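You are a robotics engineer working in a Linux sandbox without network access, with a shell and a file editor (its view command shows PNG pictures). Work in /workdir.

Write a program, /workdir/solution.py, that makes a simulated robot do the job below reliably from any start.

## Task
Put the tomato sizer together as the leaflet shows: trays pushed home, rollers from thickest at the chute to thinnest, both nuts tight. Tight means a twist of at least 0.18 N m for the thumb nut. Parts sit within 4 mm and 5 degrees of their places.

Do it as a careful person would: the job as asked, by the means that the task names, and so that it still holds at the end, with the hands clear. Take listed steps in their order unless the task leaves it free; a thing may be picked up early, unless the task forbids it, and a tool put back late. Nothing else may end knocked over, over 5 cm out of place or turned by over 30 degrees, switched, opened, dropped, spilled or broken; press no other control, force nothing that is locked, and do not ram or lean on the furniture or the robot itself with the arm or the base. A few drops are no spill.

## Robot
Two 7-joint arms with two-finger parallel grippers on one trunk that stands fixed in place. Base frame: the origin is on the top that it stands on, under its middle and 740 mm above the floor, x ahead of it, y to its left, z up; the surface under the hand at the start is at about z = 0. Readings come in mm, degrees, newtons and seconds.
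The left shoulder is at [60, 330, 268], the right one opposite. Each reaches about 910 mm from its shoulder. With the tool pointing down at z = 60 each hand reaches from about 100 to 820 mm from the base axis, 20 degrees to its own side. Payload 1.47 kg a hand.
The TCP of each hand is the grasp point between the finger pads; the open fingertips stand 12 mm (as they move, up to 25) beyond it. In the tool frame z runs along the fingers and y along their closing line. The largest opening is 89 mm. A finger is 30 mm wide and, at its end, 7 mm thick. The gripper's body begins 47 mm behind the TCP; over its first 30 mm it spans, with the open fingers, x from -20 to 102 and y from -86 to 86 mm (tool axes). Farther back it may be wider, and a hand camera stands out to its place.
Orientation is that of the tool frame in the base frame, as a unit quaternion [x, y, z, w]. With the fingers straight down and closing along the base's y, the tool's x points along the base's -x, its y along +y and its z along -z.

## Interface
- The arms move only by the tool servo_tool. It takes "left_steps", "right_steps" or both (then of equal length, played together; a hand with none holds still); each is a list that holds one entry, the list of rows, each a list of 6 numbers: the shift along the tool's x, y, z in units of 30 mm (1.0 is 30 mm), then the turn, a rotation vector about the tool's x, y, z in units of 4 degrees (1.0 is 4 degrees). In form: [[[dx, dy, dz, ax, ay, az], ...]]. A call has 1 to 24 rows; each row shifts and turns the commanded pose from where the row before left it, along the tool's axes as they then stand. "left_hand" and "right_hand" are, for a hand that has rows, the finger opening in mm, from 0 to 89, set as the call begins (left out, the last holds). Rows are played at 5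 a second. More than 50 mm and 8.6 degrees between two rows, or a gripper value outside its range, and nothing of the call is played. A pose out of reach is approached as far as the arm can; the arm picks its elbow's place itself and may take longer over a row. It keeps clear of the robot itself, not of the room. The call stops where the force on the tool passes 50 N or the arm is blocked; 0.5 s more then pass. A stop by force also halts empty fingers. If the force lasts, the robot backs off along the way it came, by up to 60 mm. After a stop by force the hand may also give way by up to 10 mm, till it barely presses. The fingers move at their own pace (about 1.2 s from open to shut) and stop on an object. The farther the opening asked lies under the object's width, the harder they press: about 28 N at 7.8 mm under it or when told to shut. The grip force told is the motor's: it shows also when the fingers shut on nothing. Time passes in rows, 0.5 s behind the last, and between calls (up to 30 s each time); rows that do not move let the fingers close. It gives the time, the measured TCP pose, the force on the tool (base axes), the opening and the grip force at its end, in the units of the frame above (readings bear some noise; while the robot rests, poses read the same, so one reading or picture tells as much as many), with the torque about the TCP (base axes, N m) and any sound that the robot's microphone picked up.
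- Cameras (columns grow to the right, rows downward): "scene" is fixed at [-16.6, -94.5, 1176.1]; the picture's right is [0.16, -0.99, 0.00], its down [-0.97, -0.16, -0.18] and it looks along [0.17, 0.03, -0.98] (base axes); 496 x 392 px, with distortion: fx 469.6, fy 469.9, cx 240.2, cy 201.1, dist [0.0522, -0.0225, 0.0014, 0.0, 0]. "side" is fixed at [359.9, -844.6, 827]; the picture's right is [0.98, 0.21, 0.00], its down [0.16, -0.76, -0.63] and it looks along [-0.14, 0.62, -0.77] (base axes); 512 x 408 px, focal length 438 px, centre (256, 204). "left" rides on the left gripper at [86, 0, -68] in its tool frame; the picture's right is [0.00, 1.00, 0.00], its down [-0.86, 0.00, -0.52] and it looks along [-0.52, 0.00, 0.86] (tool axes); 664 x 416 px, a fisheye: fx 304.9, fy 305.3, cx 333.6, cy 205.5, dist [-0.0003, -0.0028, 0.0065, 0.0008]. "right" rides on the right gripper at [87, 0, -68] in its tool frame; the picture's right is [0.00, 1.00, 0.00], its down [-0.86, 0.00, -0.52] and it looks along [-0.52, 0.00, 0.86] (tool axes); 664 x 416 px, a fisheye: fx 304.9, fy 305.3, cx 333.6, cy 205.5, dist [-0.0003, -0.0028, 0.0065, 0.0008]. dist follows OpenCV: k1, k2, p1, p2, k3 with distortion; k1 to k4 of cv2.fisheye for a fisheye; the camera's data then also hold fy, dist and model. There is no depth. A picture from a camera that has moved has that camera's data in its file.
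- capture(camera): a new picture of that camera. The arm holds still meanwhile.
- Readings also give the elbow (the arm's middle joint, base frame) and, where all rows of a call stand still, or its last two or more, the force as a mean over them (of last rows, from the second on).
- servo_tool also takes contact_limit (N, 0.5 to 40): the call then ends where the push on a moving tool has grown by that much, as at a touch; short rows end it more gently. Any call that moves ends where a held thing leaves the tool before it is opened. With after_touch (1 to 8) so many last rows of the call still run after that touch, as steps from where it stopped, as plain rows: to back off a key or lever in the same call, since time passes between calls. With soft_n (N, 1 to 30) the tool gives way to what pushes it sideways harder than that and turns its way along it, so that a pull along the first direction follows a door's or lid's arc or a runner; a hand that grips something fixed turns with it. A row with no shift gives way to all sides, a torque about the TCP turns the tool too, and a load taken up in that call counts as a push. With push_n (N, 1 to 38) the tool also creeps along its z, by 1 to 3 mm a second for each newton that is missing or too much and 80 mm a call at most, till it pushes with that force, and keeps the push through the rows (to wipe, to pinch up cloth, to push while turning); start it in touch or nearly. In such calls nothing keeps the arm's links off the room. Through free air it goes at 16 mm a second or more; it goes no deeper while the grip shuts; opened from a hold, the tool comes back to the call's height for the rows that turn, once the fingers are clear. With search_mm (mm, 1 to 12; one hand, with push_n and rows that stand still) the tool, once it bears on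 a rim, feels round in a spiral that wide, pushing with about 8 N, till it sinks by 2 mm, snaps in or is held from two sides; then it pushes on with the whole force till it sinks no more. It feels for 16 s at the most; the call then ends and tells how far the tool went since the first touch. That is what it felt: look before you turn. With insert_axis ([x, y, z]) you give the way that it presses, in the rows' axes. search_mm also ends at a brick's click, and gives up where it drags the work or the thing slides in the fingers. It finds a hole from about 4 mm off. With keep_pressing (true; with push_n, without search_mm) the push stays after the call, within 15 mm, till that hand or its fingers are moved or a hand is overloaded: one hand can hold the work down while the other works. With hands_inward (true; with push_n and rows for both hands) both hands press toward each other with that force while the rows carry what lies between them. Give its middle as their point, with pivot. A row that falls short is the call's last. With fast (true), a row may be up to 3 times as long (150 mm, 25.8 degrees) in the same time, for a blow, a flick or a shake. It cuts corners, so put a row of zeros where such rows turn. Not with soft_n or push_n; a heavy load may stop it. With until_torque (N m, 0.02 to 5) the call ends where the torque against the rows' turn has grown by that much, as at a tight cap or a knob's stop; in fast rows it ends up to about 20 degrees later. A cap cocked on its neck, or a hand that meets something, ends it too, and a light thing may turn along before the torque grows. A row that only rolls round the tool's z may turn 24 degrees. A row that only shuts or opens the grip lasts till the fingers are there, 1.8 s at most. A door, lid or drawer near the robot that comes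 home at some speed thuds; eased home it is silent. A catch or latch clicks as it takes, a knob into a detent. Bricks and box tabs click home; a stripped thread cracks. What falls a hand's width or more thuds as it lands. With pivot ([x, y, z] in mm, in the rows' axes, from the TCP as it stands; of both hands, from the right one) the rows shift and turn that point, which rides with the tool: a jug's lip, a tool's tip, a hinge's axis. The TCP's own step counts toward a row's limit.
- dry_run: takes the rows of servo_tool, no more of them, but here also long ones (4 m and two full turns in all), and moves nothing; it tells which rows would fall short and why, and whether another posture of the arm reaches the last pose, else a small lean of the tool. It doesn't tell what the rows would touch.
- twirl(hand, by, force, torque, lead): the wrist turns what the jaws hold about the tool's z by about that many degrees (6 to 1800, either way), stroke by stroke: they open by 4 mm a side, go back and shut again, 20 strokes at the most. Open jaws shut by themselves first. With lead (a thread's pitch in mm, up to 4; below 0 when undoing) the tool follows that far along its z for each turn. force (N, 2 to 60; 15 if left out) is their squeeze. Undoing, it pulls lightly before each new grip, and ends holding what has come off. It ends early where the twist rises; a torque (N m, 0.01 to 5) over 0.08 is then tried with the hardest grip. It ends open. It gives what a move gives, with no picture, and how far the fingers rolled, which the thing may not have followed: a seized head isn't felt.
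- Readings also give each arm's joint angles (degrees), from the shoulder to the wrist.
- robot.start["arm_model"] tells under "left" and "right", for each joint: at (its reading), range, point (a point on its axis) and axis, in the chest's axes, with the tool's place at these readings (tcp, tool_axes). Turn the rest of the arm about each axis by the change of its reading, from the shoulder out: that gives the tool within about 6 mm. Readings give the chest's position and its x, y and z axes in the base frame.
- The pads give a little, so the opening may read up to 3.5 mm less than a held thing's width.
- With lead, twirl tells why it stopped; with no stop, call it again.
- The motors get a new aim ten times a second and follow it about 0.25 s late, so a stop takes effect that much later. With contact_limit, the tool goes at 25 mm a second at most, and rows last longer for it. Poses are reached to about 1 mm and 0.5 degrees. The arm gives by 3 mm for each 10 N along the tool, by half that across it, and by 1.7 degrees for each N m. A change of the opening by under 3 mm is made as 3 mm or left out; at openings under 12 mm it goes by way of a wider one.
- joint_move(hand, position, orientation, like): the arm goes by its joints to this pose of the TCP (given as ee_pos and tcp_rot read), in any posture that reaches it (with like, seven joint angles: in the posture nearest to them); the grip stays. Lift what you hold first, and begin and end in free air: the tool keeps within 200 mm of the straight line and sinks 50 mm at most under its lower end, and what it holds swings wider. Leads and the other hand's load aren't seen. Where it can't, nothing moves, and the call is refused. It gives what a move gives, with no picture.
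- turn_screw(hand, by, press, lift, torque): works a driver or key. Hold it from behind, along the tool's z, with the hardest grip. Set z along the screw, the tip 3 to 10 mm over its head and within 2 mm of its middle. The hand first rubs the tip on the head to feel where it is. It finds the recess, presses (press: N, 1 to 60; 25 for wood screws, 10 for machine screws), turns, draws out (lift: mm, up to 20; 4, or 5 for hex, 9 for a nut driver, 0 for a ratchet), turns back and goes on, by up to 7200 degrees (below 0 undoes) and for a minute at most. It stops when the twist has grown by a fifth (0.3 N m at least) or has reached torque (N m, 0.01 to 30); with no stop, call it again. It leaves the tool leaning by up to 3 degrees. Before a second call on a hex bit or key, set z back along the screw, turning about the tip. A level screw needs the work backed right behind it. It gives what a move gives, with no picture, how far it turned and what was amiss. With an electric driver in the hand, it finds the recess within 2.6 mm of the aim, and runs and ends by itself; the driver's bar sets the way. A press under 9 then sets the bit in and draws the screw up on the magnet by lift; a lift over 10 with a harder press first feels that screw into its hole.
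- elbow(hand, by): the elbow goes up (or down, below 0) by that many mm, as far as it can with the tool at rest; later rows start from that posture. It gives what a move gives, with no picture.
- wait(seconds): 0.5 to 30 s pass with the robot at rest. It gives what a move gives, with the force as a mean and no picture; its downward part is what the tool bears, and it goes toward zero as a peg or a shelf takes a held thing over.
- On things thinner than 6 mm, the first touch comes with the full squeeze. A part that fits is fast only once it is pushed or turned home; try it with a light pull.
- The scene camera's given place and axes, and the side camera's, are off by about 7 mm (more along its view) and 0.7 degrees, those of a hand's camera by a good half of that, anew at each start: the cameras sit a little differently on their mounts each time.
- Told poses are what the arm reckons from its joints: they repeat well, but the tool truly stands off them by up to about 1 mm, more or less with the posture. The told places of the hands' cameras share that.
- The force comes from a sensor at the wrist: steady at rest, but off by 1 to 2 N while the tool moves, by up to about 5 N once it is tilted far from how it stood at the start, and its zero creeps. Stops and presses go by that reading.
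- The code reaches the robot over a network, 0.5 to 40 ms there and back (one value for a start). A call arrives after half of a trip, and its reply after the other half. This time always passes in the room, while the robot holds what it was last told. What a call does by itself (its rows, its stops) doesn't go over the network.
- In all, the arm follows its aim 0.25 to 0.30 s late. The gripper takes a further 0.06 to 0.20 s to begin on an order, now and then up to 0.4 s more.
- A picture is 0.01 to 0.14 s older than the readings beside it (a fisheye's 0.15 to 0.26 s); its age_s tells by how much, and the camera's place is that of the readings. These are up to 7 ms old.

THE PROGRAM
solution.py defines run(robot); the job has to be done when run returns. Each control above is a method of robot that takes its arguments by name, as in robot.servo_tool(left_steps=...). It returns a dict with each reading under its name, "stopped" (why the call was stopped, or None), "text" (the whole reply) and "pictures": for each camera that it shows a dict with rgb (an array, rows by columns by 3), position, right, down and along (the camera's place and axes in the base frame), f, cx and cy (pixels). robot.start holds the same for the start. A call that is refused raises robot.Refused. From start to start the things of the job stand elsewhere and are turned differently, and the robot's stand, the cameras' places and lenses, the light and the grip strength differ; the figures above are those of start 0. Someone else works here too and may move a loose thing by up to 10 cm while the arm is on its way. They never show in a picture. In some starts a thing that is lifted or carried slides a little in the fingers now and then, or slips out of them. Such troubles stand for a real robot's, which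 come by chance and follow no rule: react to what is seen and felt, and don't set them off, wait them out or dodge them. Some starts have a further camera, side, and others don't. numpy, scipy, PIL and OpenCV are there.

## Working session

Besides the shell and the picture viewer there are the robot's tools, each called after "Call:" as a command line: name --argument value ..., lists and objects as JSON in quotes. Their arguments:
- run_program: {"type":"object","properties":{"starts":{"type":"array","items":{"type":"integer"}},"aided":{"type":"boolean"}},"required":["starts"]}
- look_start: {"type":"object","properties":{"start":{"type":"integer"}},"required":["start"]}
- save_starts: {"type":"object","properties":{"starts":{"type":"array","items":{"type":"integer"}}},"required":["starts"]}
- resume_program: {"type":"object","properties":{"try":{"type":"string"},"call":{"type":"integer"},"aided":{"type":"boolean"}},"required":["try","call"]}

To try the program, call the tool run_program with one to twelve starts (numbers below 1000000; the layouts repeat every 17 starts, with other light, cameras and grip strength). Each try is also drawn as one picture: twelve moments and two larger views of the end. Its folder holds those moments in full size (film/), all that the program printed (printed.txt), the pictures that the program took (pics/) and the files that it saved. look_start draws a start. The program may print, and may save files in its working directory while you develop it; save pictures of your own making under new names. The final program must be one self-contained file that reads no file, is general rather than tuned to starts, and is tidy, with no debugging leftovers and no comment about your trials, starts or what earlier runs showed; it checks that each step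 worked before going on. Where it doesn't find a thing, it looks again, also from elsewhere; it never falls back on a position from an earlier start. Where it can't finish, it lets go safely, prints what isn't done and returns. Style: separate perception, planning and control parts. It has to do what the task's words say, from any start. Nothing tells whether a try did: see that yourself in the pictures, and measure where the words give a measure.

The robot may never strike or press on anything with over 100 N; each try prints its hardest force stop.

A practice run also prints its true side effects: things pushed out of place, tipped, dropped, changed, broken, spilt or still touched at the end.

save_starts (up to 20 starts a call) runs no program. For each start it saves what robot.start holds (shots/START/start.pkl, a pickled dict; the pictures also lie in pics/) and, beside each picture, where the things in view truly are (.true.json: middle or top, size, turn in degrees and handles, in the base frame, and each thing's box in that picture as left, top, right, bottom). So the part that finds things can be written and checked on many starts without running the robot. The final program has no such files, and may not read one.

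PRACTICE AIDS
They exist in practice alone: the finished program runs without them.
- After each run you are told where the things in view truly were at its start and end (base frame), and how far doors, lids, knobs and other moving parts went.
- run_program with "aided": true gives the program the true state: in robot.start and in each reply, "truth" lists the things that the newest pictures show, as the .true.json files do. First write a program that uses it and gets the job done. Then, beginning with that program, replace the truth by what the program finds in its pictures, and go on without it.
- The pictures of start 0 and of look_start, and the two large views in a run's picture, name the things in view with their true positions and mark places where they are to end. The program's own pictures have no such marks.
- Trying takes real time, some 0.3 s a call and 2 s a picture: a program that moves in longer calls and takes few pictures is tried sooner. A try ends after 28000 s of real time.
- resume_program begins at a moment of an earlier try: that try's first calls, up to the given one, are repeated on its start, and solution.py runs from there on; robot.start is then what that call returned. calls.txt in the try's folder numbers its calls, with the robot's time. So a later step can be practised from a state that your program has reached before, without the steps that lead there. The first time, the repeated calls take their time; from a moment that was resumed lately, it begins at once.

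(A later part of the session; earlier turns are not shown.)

```bash
cd /workdir; cat src/f_job.py
```

```text
class Job:
    """Finds the things, then fits one part after the other and checks each."""
    SURVEY = ((-170, -280), (90, -280), (90, 300), (-130, 300))
    SWEEP = ((-200, 0), (-60, -440), (170, -440), (0, -220), (0, 220), (200, 380), (-250, 180),
             (-250, -180), (-60, 430), (110, 0), (-250, -420), (-250, 400))
    ROUND_ABOUT = ((0, 30, -30), (-120, -90, -150), (120, 90, 150))
    PARKED_JOINTS = [-75, -15, 0, 115, 0, 80, 0]
    NUT_TORQUE = 0.3
    MOST_MOVES, MOST_SETBACKS = 60, 9

    def __init__(self, robot):
        self.robot = robot
        self.arms = [Arm(robot, side) for side in ("right", "left")]
        self.scene = Scene([arm.shoulder for arm in self.arms])
        self.planner = Planner(self.scene)
        self.held, self.jammed, self.shifted = None, set(), []

    @property
    def fitters(self):
        """The arms that have their own fix on the sizer."""
        return [arm for arm in self.arms if arm.sizer is not None]

    def waiting(self, seats=SEATS):
        return [seat for seat in seats if seat not in self.scene.fitted]

    def due(self):
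        """The empty seats of the first step that isn't finished."""
        return next(filter(None, map(self.waiting, STEPS)), [])

    # ---- moving about

    def way_to(self, arm, target, grasp=None):
        return self.planner.route(arm, arm.aim, target, grasp, arm.roll)

    def park(self, arm):
        """Brings an arm up and out of the way, into its plain posture."""
        if arm.parked:
            return
        spot = from_polar(arm, [330, -75 * arm.sign, 320, -180, 0, 0])
        above = shift(z=max(0.0, 320 - arm.aim[2, 3])) @ arm.aim
        try:
            arm.follow(self.way_to(arm, spot) or line(arm.aim, above, 40) + line(above, spot, 40), OPEN)
        except Setback:
            arm.rise(max(0.0, 350 - arm.pose[2, 3]))
            if arm.pose[2, 3] < 250:
                raise
        if distance(arm.pose, spot) > 10 or np.abs(arm.joints - self.PARKED_JOINTS).max() > 80:
            arm.untwist(spot, self.PARKED_JOINTS)
            dbg('  untwist', arm.side, arm.joints, arm.reply['stopped'])  # DEV
        arm.parked = True

    def ready(self, arm, target, *legs):
        """The route to target, if the arm can follow it and then the further legs; else None."""
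        for other in self.arms:
            if other is not arm or arm.twisted:
                self.park(other)
        route = self.way_to(arm, target)
        return route if route and arm.reaches(route, *legs) else None

    def view(self, arms, target, reach, pitches=(-25, -10, 10), **options):
        """A picture of a point by one of the hands; None if none of them gets there."""
        for arm, tool in itertools.islice(self.planner.viewpoints(arms, target, reach, pitches, **options), 8):
            route = self.ready(arm, tool)
            if route:
                arm.follow(route, OPEN)
                return arm.look()
        return None

    def views_round(self, arms, target, reach, sides, pitches=(0, -12, 10, -25)):
        views = [self.view(arms, target, reach, pitches, yaws=yaws) for yaws in sides]
        return [view for view in views if view]

    # ---- finding things

    def fixed_views(self):
        for arm in self.arms:
            self.park(arm)
        return [View(self.robot.capture(camera=name)["pictures"][name])
                for name in self.robot.start["pictures"] if name not in ("left", "right")]

    def sizer_views(self):
        """Pictures that may show the sizer: those of the fixed cameras, then more and more from the hands."""
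        yield from self.fixed_views()
        for arm, azimuth in itertools.product(self.arms, (20, -20, 55)):
            tool = from_polar(arm, [300, arm.sign * azimuth, 320, -30 if azimuth > 0 else -330, 0, 0])
            route = self.ready(arm, tool)
            if route:
                arm.follow(route, OPEN)
                yield arm.look()

    def locate_sizer(self):
        for view in self.sizer_views():
            score, pose = find_sizer(view)
            if score > 0.5:
                self.scene.sizer = pose
                return
        raise Stuck("the sizer is nowhere to be seen")

    def locate_leaflet(self):
        for yaws in ((0,), (-25, 25), (-45, 45)):
            view = self.view(self.arms, apply(self.scene.sizer, [190, 0, 130]), 330, (20, 5), yaws=yaws)
            self.scene.leaflet = view and find_leaflet(view, self.scene.sizer)
            if self.scene.leaflet is not None:
                return

    def calibrate(self, arm):
        """Takes the arm's own fix on the sizer, and with it the mount of its camera."""
        views = self.views_round([arm], apply(self.scene.sizer, [0, 0, WALL_TOP]), 220,
                                 ((0, 30, -30), (-90, -60, -120), (90, 60, 120)), (-25, -10, 10))
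        if not views:
            return
        mount = mount_by_fingers(views)
        views = [View(view.picture, view.tool, view.gap, mount) for view in views]
        _, rough = max(map(find_sizer, views), key=lambda found: found[0])
        for notches in (0, 1, -1):
            mount, sizer, support = calibrate(views, rough @ shift(y=notches * (NOTCHES[0] - NOTCHES[1])))
            dbg('calibrate', arm.side, len(views), six_of(sizer), round(support, 2))  # DEV
            if support > 0.72:
                arm.mount, arm.sizer, self.scene.sizer = mount, sizer, sizer
                return

    def inspect(self, target, reach):
        view = self.view(self.fitters, target, reach) or self.view(self.arms, target, reach)
        if view:
            self.scene.notice(view)

    def examine(self, kind, target):
        """Looks at a place from three sides for a part that may lie any way."""
        views = self.views_round(self.fitters, target + [0, 0, 25], 190 + 0.5 * kind.size[0], self.ROUND_ABOUT)
        note('examine', kind=kind.name, target=target, scene=self.scene, views=len(views), mounts={a.side: a.mount for a in self.arms})  # DEV
        thing = len(views) > 1 and self.scene.locate(views, kind, target)
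        if thing:
            self.scene.add(thing)
        for view in views:
            self.scene.notice(view)

    def survey(self):
        self.locate_sizer()
        self.locate_leaflet()
        for arm in sorted(self.arms, key=lambda arm: arm.parked):
            self.calibrate(arm)
        if not self.fitters:
            raise Setback("no hand gets a clear view of the sizer")
        for x, y in self.SURVEY:
            self.inspect(apply(self.scene.sizer, [x, y, 0]), 400)
        dbg('known', len(self.scene.loose), self.scene.leaflet is not None, self.scene.rack_filled)  # DEV

    def follow_leads(self, kind, visited, most):
        """Looks closely at the likeliest places where a missing part's colour was seen."""
        scene = self.scene
        for _ in range(most):
            lead = next((lead for lead in scene.leads(kind)
                         if all(np.linalg.norm(lead - other) > 70 for other in visited)), None)
            if lead is None or not scene.missing(kind):
                return
            dbg('lead', kind.name, lead)  # DEV
            visited.append(lead)
            if kind.colour not in scene.upset:
                self.inspect(lead, 300)
            if scene.missing(kind):
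                self.examine(kind, lead)

    def search(self, kind):
        """Looks for the missing parts of a kind by the hints, then with the fixed cameras.

        While there is none to go on with, it looks all over the table.
        """
        scene, visited = self.scene, []
        self.follow_leads(kind, visited, 2)
        for place in (None, *self.SWEEP):
            if not scene.missing(kind) or place and scene.known(kind):
                return
            scene.hints.clear()
            if place is None:
                for view in self.fixed_views():
                    scene.notice(view)
                for fixture in (scene.rack, scene.sizer) if kind.colour in scene.upset else ():
                    if fixture is not None:
                        scene.hint(kind, fixture[:3, 3])
            else:
                self.inspect(apply(scene.sizer, [*place, 0]), 380)
            self.follow_leads(kind, visited, 3 if place is None else 1)

    def seen_in_seat(self, views, arm, seat):
        """Whether the views show a part in its seat. All but the trays are either home or far from it."""
        scene, home = self.scene, Thing(seat.kind, arm.sizer @ seat.home)
        if not views:
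            return False
        thing = refit(views, home, 4, scene.cover(seat.kind.colour, scene.fitted.get(seat)), (3, 3, 2, 1, 1, 2))
        error = np.linalg.norm(thing.ends - home.ends, axis=1).max()
        dbg('  confirm' if len(views) == 1 else '  review', seat.name, six_of(inverse(home.pose) @ thing.pose), round(error, 1), round(thing.support, 2), round(thing.shown, 2))  # DEV
        return thing.support > 0.45 and error < (4 if seat.kind.family == "tray" and len(views) > 1 else 8)

    def overview(self, arm):
        """Pictures of the sizer from three sides."""
        return self.views_round([arm], apply(arm.sizer, [-20, 0, 50]), 280, ((0, 20, -20), (-60, -80, -40), (60, 80, 40)))

    def review(self):
        """Looks at the sizer and sets right which seats count as filled."""
        scene, due = self.scene, self.due()
        arm = min(self.fitters, key=lambda arm: np.linalg.norm(arm.shoulder - scene.sizer[:2, 3]))
        views = self.overview(arm)
        note('review', side=arm.side, mount=arm.mount, sizer=arm.sizer, scene=scene, views=len(views))  # DEV
        for seat in reversed(SEATS) if len(views) > 1 else ():
            if seat in scene.fitted:
                if not self.planner.locked(seat) and not self.seen_in_seat(views, arm, seat):
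                    print(f"The {seat.name} is out of its place.")
                    self.lose(seat.kind, scene.fitted.pop(seat).middle)
            elif seat in due and seat.kind.family in ("roller", "bar") and scene.missing(seat.kind):
                if self.seen_in_seat(views, arm, seat):
                    scene.fitted[seat] = Thing(seat.kind, arm.sizer @ seat.home)

    def lose(self, kind, point):
        """Notes that a part lies near a point in a way that isn't known."""
        self.scene.upset.add(kind.colour)
        self.scene.hint(kind, point)

    # ---- taking and carrying

    def choose(self, plans):
        """Goes to look at the thing of the first plan that its arm can carry out, and gives that plan."""
        failures = collections.Counter()
        for plan in itertools.islice(plans, 300):
            arm, grasp, tools = plan.arm, plan.grasp, plan.tools()
            above = grasp.before()
            if failures[arm, grasp] > 2 or any(map(arm.shuns, [grasp.tool, above] + tools)):
                continue
            lifted = shift(z=HOVER) @ self.planner.way_out(grasp.thing) @ grasp.tool
            carry = self.planner.route(arm, lifted, tools[0], grasp)
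            route = carry and self.ready(arm, above, [grasp.tool, lifted], carry, tools[1:])
            dbg('  try', arm.side, plan.seat.name if plan.seat else 'aside ' + grasp.thing.kind.name, polar(arm, grasp.tool).round(), polar(arm, tools[0]).round(), grasp.opening, bool(carry), bool(route))  # DEV
            if route:
                arm.follow(route, OPEN)
                return plan
            failures[arm, grasp] += 1
            if failures.total() > 80:
                break
        return None

    def aim_at(self, plan):
        """Looks once more from just above the thing and moves the grasp to where it is."""
        arm, grasp, scene = plan.arm, plan.grasp, self.scene
        view, old = arm.look(), grasp.thing
        thing = refit([view], old, 7, scene.cover(old.kind.colour, old))
        dbg('  refit', old.kind.name, six_of(inverse(old.pose) @ thing.pose), round(thing.support, 2), round(thing.shown, 2))  # DEV
        if thing.support < 0.6 and (old.laid_out or scene.gone(view, old)):
            raise Setback(f"the {old.kind.name} isn't where it was")
        if thing.support >= 0.6:
            old.pose = thing.pose
        old.quality = np.inf
        scene.notice(view)
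        if self.planner.room_to_pick(arm, grasp).min() < 0.3:
            raise Setback(f"there is no room to take the {thing.kind.name}")

    def pick(self, plan):
        arm, grasp, thing = plan.arm, plan.grasp, plan.grasp.thing
        try:
            self.aim_at(plan)
            arm.follow(line(arm.aim, grasp.before(HOVER - 12), 3), grasp.opening)
            if arm.move(grasp.tool, 3.5, contact_limit=6):
                if plan.seat or np.linalg.norm((arm.pose - grasp.tool)[:3, 3]) > 5:
                    raise Setback(f"the fingers don't get down to the {thing.kind.name}")
                arm.rise(1.0)
                grasp.hand = inverse(thing.pose) @ arm.aim
            arm.grip(0)
            if not grasp.holds(arm.gap):
                raise Setback(f"the fingers didn't close on the {thing.kind.name}")
            if plan.seat and thing.kind.family != "roller":
                self.check_hold(plan, lifted=False)
        except Setback:
            self.back_off(plan, thing)
            raise
        finally:
            self.scene.forget(thing)
        self.held, arm.dropped = plan, False
        self.lift(plan, thing)

    def back_off(self, plan, thing):
        """Leaves a part that couldn't be taken, by the way that the hand came."""
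        arm, grasp, self.held = plan.arm, plan.grasp, None
        self.lose(thing.kind, thing.middle)
        arm.failed.append(grasp.tool)
        arm.grip(max(arm.gap, grasp.opening))
        if grasp.lengthwise:
            arm.move(grasp.before(), 12)

    def lift(self, plan, thing):
        """Raises the held part from where it lies. One that is caught on something is left there."""
        arm, low = plan.arm, plan.arm.aim
        free = self.planner.way_out(thing) @ low
        if "force" in (arm.play(path([low, free, shift(z=20) @ free], 5), contact_limit=12) or ""):
            arm.move(low, 4, contact_limit=12)
            self.back_off(plan, thing)
            raise Setback(f"the {thing.kind.name} is caught on something")
        arm.follow(line(arm.aim, shift(z=HOVER) @ free, 15))

    def check_hold(self, plan, lifted=True):
        """Measures how the part now sits between the fingers."""
        arm, grasp = plan.arm, plan.grasp
        kind, view = grasp.thing.kind, arm.look()
        guess = arm.pose @ inverse(grasp.hand)
        if not lifted:
            guess[2, 3] = grasp.thing.pose[2, 3]
        thing = find_in_hand(view, Thing(kind, guess), Cover(self.scene.fixtures()[:2], []), lifted)
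        dbg('  hold', six_of(shift(z=-17) @ inverse(arm.pose) @ thing.pose @ grasp.hand @ shift(z=17)), round(thing.support, 2), round(thing.marked, 2))  # DEV
        note('hold', kind=kind.name, side=arm.side, mount=arm.mount, hand=grasp.hand, fitted=thing.pose)  # DEV
        if not grasp.holds(arm.gap) or thing.merit < 0.5 or kind is BAR and thing.marked < 0.35:
            raise Setback(f"the {kind.name} isn't seen as expected between the fingers")
        grasp.hand = inverse(thing.pose) @ arm.pose

    def carry(self, plan):
        route = self.way_to(plan.arm, plan.tools()[0], plan.grasp)
        if not route:
            raise Setback(f"there is no clear way for the {plan.grasp.thing.kind.name}")
        inject(self, plan, route)  # DEV
        plan.arm.follow(route)

    def release(self, plan):
        """Lets go and draws the fingers up along their pads."""
        arm, self.held = plan.arm, None
        arm.grip(plan.grasp.width + slackening(arm.aim))
        clear = shift(*35 * level_axes([0, 0, 0], arm.aim[:3, 1])[:3, 2]) @ arm.aim
        arm.follow(line(arm.aim, clear, 12) + line(clear, shift(z=HOVER - 35) @ clear, 18))

    def put_down(self, plan):
        """Carries the held part to a free spot and leaves it there."""
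        self.carry(plan)
        thing = Thing(plan.grasp.thing.kind, plan.way[-1])
        height = plan.arm.touch_down(plan.tools()[-1], beyond=4.0 * (thing.lowest < 0.1))
        self.release(plan)
        if thing.kind.colour in self.scene.upset or height > 4:
            self.lose(thing.kind, thing.middle)
        else:
            self.scene.add(thing)

    def put_away_held(self):
        """Puts the part in the hand on a free spot."""
        arm, grasp = self.held.arm, self.held.grasp
        self.lift(self.held, self.held.thing())
        grasp.thing.pose = self.held.thing().pose
        for plan in itertools.islice(self.planner.aside(self.fitters, grasp.thing, [grasp], holder=arm), 16):
            route = self.way_to(arm, plan.tools()[0], grasp)
            if route and arm.reaches(route, plan.tools()[1:]):
                return self.put_down(plan)
        raise Stuck(f"there is no free spot for the {grasp.thing.kind.name}")

    # ---- fitting

    def insert_tray(self, plan):
        """Sets a tray on the plate and slides it part of the way into its bay."""
        arm, (_, low, *inward) = plan.arm, plan.tools()
        height = arm.touch_down(low)
        dbg('  tray height', round(height, 1))  # DEV
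        if abs(height) > 3.9:
            raise Setback("the tray didn't come down on the plate")
        for aside, lift in ((0, 0), (1.2, 0), (-1.2, 0), (0, 1.2), (0, -1.2)):
            way = [shift(*arm.sizer[:3, :3] @ [0, aside, height + lift]) @ tool for tool in (low, *inward)]
            arm.move(way[0], 4)
            if not arm.play(path(way, 3), contact_limit=9):
                return
            dbg('  tray blocked', six_of(inverse(inward[-1]) @ arm.pose), arm.force)  # DEV
            passed = [tool for tool in way[1:] if (arm.pose - tool)[:3, 3] @ arm.sizer[:3, 0] > 0]
            if arm.play(path([arm.aim, *passed[::-1], way[0]], 3), contact_limit=20):
                break
        raise Setback("the tray doesn't go into its bay")

    def push_home(self, tray, seat):
        """Pushes a tray that stands in its bay till it meets the back wall. Gives the arm that did it."""
        hitches = 0
        for arm, gap, (above, start, near, home) in itertools.islice(self.planner.pushes(self.fitters, tray, seat), 24):
            route = self.ready(arm, above, [start, near, home])
            dbg('  push try', arm.side, gap, polar(arm, start).round(), bool(route))  # DEV
            if not route:
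                continue
            arm.follow(route, gap)
            if arm.move(start, 3, contact_limit=6):
                arm.missed.append(start)
                arm.move(above, 10)
                hitches += 1
                if hitches < 3:
                    continue
                raise Setback(f"the fingers don't get down in front of the {seat.name}")
            inward = arm.sizer[:3, 0]
            arm.move(near, 4, contact_limit=15)
            for force in (12, 25):
                arm.move(shift(*5 * inward) @ home, 2, contact_limit=force)
                short = (home - arm.pose)[:3, 3] @ inward
                dbg('  push', round(short, 1), arm.force, arm.reply['stopped'])  # DEV
                if short < 1.5:
                    break
            back = shift(*-min(15, np.linalg.norm((arm.aim - start)[:3, 3])) * inward) @ arm.aim
            arm.follow(line(arm.aim, back, 8) + line(back, shift(z=HOVER) @ back, 20))
            if short < 2.5:
                return arm
            break
        self.jammed.add(seat)
        raise Setback(f"the {seat.name} can't be pushed home")

    def lay_in(self, plan):
        """Lowers a roller into its notches or a bar over its stud and pins."""
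        arm, home = plan.arm, plan.tools()[-1]
        height = arm.touch_down(home, force=4)
        dbg('  lay', round(height, 1), arm.force)  # DEV
        if height > 2.5:
            arm.feel(8)
            dbg('  feel', six_of(shift(*-home[:3, 3]) @ arm.pose)[:3], arm.reply['stopped'])  # DEV
        if arm.pose[2, 3] - home[2, 3] > 2.5:
            raise Setback(f"the {plan.seat.name} doesn't go down")

    def start_thread(self, plan):
        """Turns a nut onto its stud till a light pull shows that it has caught."""
        arm, home = plan.arm, plan.tools()[1]
        height = arm.touch_down(home)
        dbg('  nut touch', round(height, 1), arm.force, (arm.pose - home)[:2, 3])  # DEV
        for _ in range(2):
            arm.play([arm.aim @ turn(z=20 * k) for k in range(8)], push_n=5)
            bearing_at = arm.pose[2, 3]  # DEV
            caught = arm.move(shift(z=6) @ arm.aim, 1, contact_limit=4)
            dbg('  nut start', round(bearing_at - home[2, 3], 1), round(arm.pose[2, 3] - home[2, 3], 1), arm.force, caught)  # DEV
            if caught:
                arm.play([arm.aim] * 2, push_n=3)
                return
            arm.play([arm.aim @ turn(z=-20 * k) for k in range(8)])
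            arm.touch_down(home)
            arm.feel(8)
            dbg('  feel', six_of(shift(*-home[:3, 3]) @ arm.pose)[:3], arm.reply['stopped'])  # DEV
        raise Setback(f"the {plan.seat.name} doesn't catch its thread")

    def screw_on(self, plan):
        """Runs a nut down till it is tight on the bar. One that jams in its first turns is taken off again."""
        arm, turned = plan.arm, 0.0
        home = plan.tools()[1]  # DEV
        self.start_thread(plan)
        for _ in range(8):
            stopped = arm.twirl(by=1440, lead=1.0, torque=self.NUT_TORQUE)
            turned += arm.rolled
            dbg('  twirl', (arm.pose - home)[:3, 3], turned, stopped)  # DEV
            if "torque asked" in (stopped or ""):
                if turned > 4 * 360:
                    return
                break
        for _ in range(4):
            if arm.twirl(by=-1440, lead=-1.0, torque=3 * self.NUT_TORQUE) and plan.grasp.holds(arm.gap):
                break
        raise Setback(f"the {plan.seat.name} didn't turn tight")

    def fit_part(self, plan):
        arm, seat, kind = plan.arm, plan.seat, plan.seat.kind
        self.carry(plan)
        self.check_hold(plan)
        if not fit_for_seating(kind, plan.grasp.hand) or self.planner.room_to_place(plan).min() < -1:
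            raise Setback(f"the {kind.name} has slid in the fingers")
        arm.follow(line(arm.aim, plan.tools()[0], 5))
        {"tray": self.insert_tray, "nut": self.screw_on}.get(kind.family, self.lay_in)(plan)
        self.finish(seat, plan.thing(), plan)

    def finish(self, seat, thing, plan=None):
        """Lets go of a part that is in its seat or (a tray) on its way in, and makes sure that it ends up home."""
        try:
            if plan:
                self.release(plan)
            arm = self.push_home(thing, seat) if seat.kind.family == "tray" else plan.arm
            arm.grip(OPEN)
            if not self.seen_in_seat([arm.look()], arm, seat) and not self.seen_in_seat(self.overview(arm), arm, seat):
                raise Setback(f"the {seat.name} isn't seen in its place")
        except Setback:
            self.lose(thing.kind, thing.middle)
            raise
        self.scene.fitted[seat], self.shifted = Thing(seat.kind, arm.sizer @ seat.home), []

    # ---- the whole job

    def transfers(self, seats):
        """What to do next, in groups by preference: fit a part, clear its way, lay it better, or make room round it."""
        planner, arms, loose = self.planner, self.fitters, self.scene.loose

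        def aside(things):
            return (plans for thing in things if not thing.laid_out or self.shifted.count(thing.kind) < 3
                    for plans in planner.ways_aside(arms, thing))

        wanted = [thing for thing in loose if any(thing.kind is seat.kind for seat in seats)]
        in_the_way = [thing for thing in loose if clearances(thing.points, planner.approaches()).min() < 0]
        crowded = [thing.solid for thing in wanted + in_the_way]
        yield from aside(thing for thing in loose if not thing.laid_out and thing.lowest > 1)
        yield planner.to_seats(arms, seats, skews=(0, 3, -3))
        yield from aside(thing for thing in in_the_way if thing.lowest < 5)
        if seats[0].kind.family == "tray":
            yield planner.to_seats(arms, seats, skews=(6, -6, 9, -9))
        yield from aside(thing for thing in in_the_way if thing.lowest >= 5)
        yield from aside(wanted)
        yield from aside(thing for thing in loose if thing not in wanted and clearances(thing.points, crowded, 50).min() < 50)

    def advance(self):
        """Makes the next move of the first step that isn't finished."""
        seats = self.due()
        for kind in dict.fromkeys(seat.kind for seat in seats):
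            if self.scene.missing(kind):
                self.search(kind)
        seats = seats if seats[0].kind.family == "tray" else seats[:1]
        for seat in seats:
            for thing in self.scene.known(seat.kind):
                if thing.kind.family == "tray" and self.planner.in_bay(thing, seat) and seat not in self.jammed:
                    self.scene.forget(thing)
                    return self.finish(seat, thing)
        wanted = [thing for seat in seats for thing in self.scene.known(seat.kind)]
        if not wanted:
            raise Stuck(f"the {seats[0].kind.name} is nowhere to be seen")
        plan = next(filter(None, map(self.choose, self.transfers(seats))), None)
        if not plan:
            for thing in wanted:
                self.scene.forget(thing)
                self.lose(thing.kind, thing.middle)
            raise Setback(f"no hand can take the {wanted[0].kind.name}")
        dbg('PLAN', plan.seat.name if plan.seat else 'aside', plan.arm.side, plan.arm.reply['time'])  # DEV
        self.pick(plan)
        self.jammed = {seat for seat in self.jammed if seat.kind is not plan.grasp.thing.kind}
        if plan.seat:
            self.fit_part(plan)
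        else:
            if plan.grasp.thing.laid_out:
                self.shifted.append(plan.grasp.thing.kind)
            self.put_down(plan)

    def recover(self):
        """Frees the hands after a setback and sees what has become of the part."""
        plan = self.held
        if plan and plan.grasp.holds(plan.arm.gap) and not plan.arm.dropped:
            self.put_away_held()
        elif plan:
            self.held = None
            self.lose(plan.grasp.thing.kind, plan.thing().middle)
            dbg('  LOST at', apply(inverse(self.scene.sizer), plan.arm.pose[:3, 3]), 'from', apply(inverse(self.scene.sizer), plan.grasp.thing.pose[:3, 3]))  # DEV
        for arm in self.arms:
            if not arm.parked:
                if arm.gap > 5:
                    arm.grip(min(OPEN, arm.gap + RELEASE))
                arm.rise(max(0.0, 170 - arm.pose[2, 3]))
                arm.grip(OPEN)
        if plan and plan.arm.dropped: where(self, plan.grasp.thing.kind)  # DEV
        if self.fitters and self.scene.hints and distance(self.scene.hints[0][1], self.scene.sizer) < 170:
            self.review()

    def assemble(self):
        surveyed, troubled, setbacks = False, False, collections.Counter()
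        for _ in range(self.MOST_MOVES):
            try:
                if troubled:
                    self.recover()
                    troubled = False
                if not surveyed:
                    self.survey()
                    surveyed = True
                if self.waiting():
                    self.advance()
                if not self.waiting():
                    self.review()
                    if not self.waiting():
                        return
            except (Setback, self.robot.Refused) as setback:
                setbacks[len(self.scene.fitted)] += 1
                if max(setbacks.values()) > self.MOST_SETBACKS:
                    raise
                print(f"Trying again: {setback}.")
                troubled = True
        raise Stuck("it takes too many tries")

    def withdraw(self):
        """Sets down what is still held, straight below, and parks both arms."""
        if self.held:
            arm = self.held.arm
            arm.touch_down(shift(z=-arm.pose[2, 3]) @ arm.pose)
            self.release(self.held)
        for arm in self.arms:
            self.park(arm)

    def run(self):
        for task in (self.assemble, self.withdraw):
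            try:
                task()
            except Exception as trouble:
                _tb.print_exc(limit=-3 * (not isinstance(trouble, (Stuck, Setback))), file=_sys.stdout)  # DEV
                print(f"Giving up: {trouble}.")
        missing = ", ".join(seat.name for seat in self.waiting())
        print(f"Not done: {missing}." if missing else "The sizer is put together.")


def run(robot):
    Job(robot).run()
```

```bash
cd /workdir; python dev/h.py calls 035_start65 97 124 | cut -c1-230; sed -n 1,25p runs/035_start65/dbg.txt | cut -c1-200
```

```text
97 wait 0 {'seconds': 0.5} 227.5 [219.5, -309.6, 36.0] [-0.4, 0.4, 1.8] 50.1 [ 26 -57 -74 181 -51  54  88] []
98 capture {'camera': 'right'}
99 note hold
100 servo_tool 6 {'contact_limit': 12} 229.5 [219.4, -310.4, 56.5] [-0.4, 0.4, -0.6] 50.1 [ 23 -64 -68 181 -45  62  88] []
101 servo_tool 4 {} 230.9 [219.1, -309.8, 106.0] [-0.3, 0.3, -0.4] 50.1 [ 24 -75 -55 177 -34  75  91] []
102 servo_tool 23 {} 236.3 [267.6, -313.6, 51.9] [0.0, 0.4, -0.4] 50.1 [ 75 -56 -80 159 -52  74  46] []
103 wait 0 {'seconds': 0.5} 237.4 [268.0, -313.6, 52.1] [-0.1, 0.6, -0.4] 50.1 [ 76 -56 -80 159 -52  74  46] []
104 capture {'camera': 'right'}
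105 note hold
106 servo_tool 1 {} 238.4 [269.3, -313.1, 52.2] [-0.3, 0.1, -0.3] 50.1 [ 76 -56 -81 159 -52  74  46] []
107 servo_tool 8 {'contact_limit': 3.0} 240.6 [268.9, -313.1, 39.2] [-0.5, 0.9, 0.7] 50.1 [ 77 -54 -84 159 -54  72  46] ["stopped in row 8 (right hand): the force on the tool changed by as much as was asked; the commanded pose now
108 servo_tool 1 {} 241.4 [268.8, -314.1, 39.3] [-0.4, 0.3, 0.3] 50.1 [ 77 -54 -84 159 -54  72  46] []
109 servo_tool 13 {'contact_limit': 9} 244.8 [296.3, -313.7, 39.3] [-0.6, 1.0, 0.0] 50.1 [ 84 -53 -87 154 -53  71  45] ["stopped in row 13 (right hand): the force on the tool changed by as much as was asked; the commanded pose now
110 servo_tool 11 {'contact_limit': 20} 247.6 [268.9, -313.5, 39.7] [0.1, 0.5, 0.3] 50.1 [ 78 -53 -84 159 -53  71  46] []
111 servo_tool 1 {} 248.3 [268.8, -312.6, 40.0] [-0.5, 0.3, 0.3] 50.1 [ 78 -53 -84 159 -52  71  46] []
112 servo_tool 13 {'contact_limit': 9} 251.7 [295.9, -312.7, 39.5] [-1.0, 0.9, 0.2] 50.1 [ 84 -52 -87 154 -53  71  46] ["stopped in row 13 (right hand): the force on the tool changed by as much as was asked; the commanded pose now
113 servo_tool 11 {'contact_limit': 20} 254.5 [269.8, -311.5, 39.4] [0.5, 0.1, 2.6] 50.1 [ 78 -53 -84 159 -53  71  46] []
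114 servo_tool 1 {} 255.3 [268.9, -314.2, 39.5] [-0.3, 0.8, 1.0] 50.1 [ 78 -53 -84 159 -53  71  45] []
115 servo_tool 13 {'contact_limit': 9} 258.6 [295.5, -313.7, 39.5] [-2.0, 2.5, 1.0] 50.1 [ 84 -52 -88 154 -52  71  45] ["stopped in row 13 (right hand): the force on the tool changed by as much as was asked; the commanded pose now
116 servo_tool 11 {'contact_limit': 20} 261.4 [270.8, -316.0, 39.4] [0.6, 0.3, 3.3] 50.1 [ 77 -52 -84 159 -53  71  45] []
117 servo_tool 1 {} 262.2 [267.4, -313.6, 39.5] [-0.1, 0.1, 0.5] 50.1 [ 77 -52 -84 159 -52  71  46] []
118 servo_tool 13 {'contact_limit': 9} 265.7 [296.1, -313.2, 40.2] [-2.1, 0.6, 0.8] 50.1 [ 84 -52 -87 154 -52  71  45] ["stopped in row 13 (right hand): the force on the tool changed by as much as was asked; the commanded pose now
119 servo_tool 11 {'contact_limit': 20} 268.5 [269.0, -313.7, 40.5] [-0.3, 0.8, -0.6] 50.1 [ 77 -52 -84 159 -52  70  45] []
120 servo_tool 1 {} 269.3 [269.9, -313.6, 39.1] [-0.6, 0.1, 2.7] 50.1 [ 77 -52 -84 159 -52  70  45] []
121 servo_tool 13 {'contact_limit': 9} 272.6 [295.7, -313.4, 39.2] [-1.1, 0.6, 1.4] 50.1 [ 83 -51 -87 154 -52  70  44] ["stopped in row 13 (right hand): the force on the tool changed by as much as was asked; the commanded pose now
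122 servo_tool 11 {'contact_limit': 20} 275.3 [271.3, -314.0, 38.5] [1.6, 0.4, 5.5] 50.1 [ 77 -52 -84 159 -52  69  45] []
123 servo_tool 6 {'contact_limit': 12} 277.1 [264.4, -314.1, 55.7] [-0.3, 0.4, -0.6] 50.1 [ 74 -53 -78 160 -50  73  44] []
calibrate right 3 [ 400.8 -255.8    0.1    0.     0.    -0.2] 0.88 #24
calibrate left 2 [ 399.7 -254.8   -0.1    0.     0.    -0.1] 0.9 #38
known 11 True 4 #58
  try right green tray [ 226.  -57.   37. -129.   -0.  -10.] [ 241.   32.   53. -209.   -0.  -10.] 68.0 True True #59
PLAN green tray right 137.3 #61
  refit green tray [-0.9  0.   0.   0.   0.  -0.1] 0.8 1.0 #63
  hold [-0.4 -0.  -0.5  0.  -0.   0.1] 0.57 0.71 #68
  hold [ 0.2 -0.1  0.4  0.   0.2  0.1] 0.89 1.0 #74
  tray height 0.6 #77
  push try right 26 [ 231.   35.   43. -215.   -0.   -0.] True #82
  push 0.1 [-2.3  0.7  0.5] stopped in row 10 (right hand): touch #86
  confirm green tray [-0.3  0.3  0.6 -0.   0.1 -0.1] 0.8 0.96 0.84 #90
  try right red tray [ 161.    7.   36. -261.    0.  -20.] [ 208.    5.   52. -185.   -0.  -20.] 68.0 True True #91
PLAN red tray right 217.0 #92
  refit red tray [-0.5 -0.1  0.   0.   0.   0.1] 0.99 1.0 #94
  hold [-0.9 -0.   0.1 -0.1  0.  -0.2] 0.92 0.56 #99
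  hold [-0.5 -0.1  0.1  0.  -0.   0.1] 1.0 0.69 #105
  tray height -0.8 #108
  tray blocked [-3.9  0.2  2.2 -0.1  0.3 -0.2] [-0.6  1.   0. ] #110
  tray blocked [-4.4 -0.8  2.1 -0.1  0.   0. ] [-1.   0.9  0.2] #113
  tray blocked [-4.7  0.2  2.2  0.1 -0.2 -0.2] [-2.   2.5  1. ] #116
  tray blocked [-4.4 -0.3  1.4 -0.2 -0.1 -0.1] [-2.1  0.6  0.8] #119
  tray blocked [-4.4 -0.1  2.5  0.2 -0.1  0.1] [-1.1  0.6  1.4] #122
Trying again: the tray doesn't go into its bay. #123
  try right yellow tray [ 424.  -63.   37. -150.   -0.   10.] [206.  21.  53. -21.  -0.  10.] 68.0 True True #135
```

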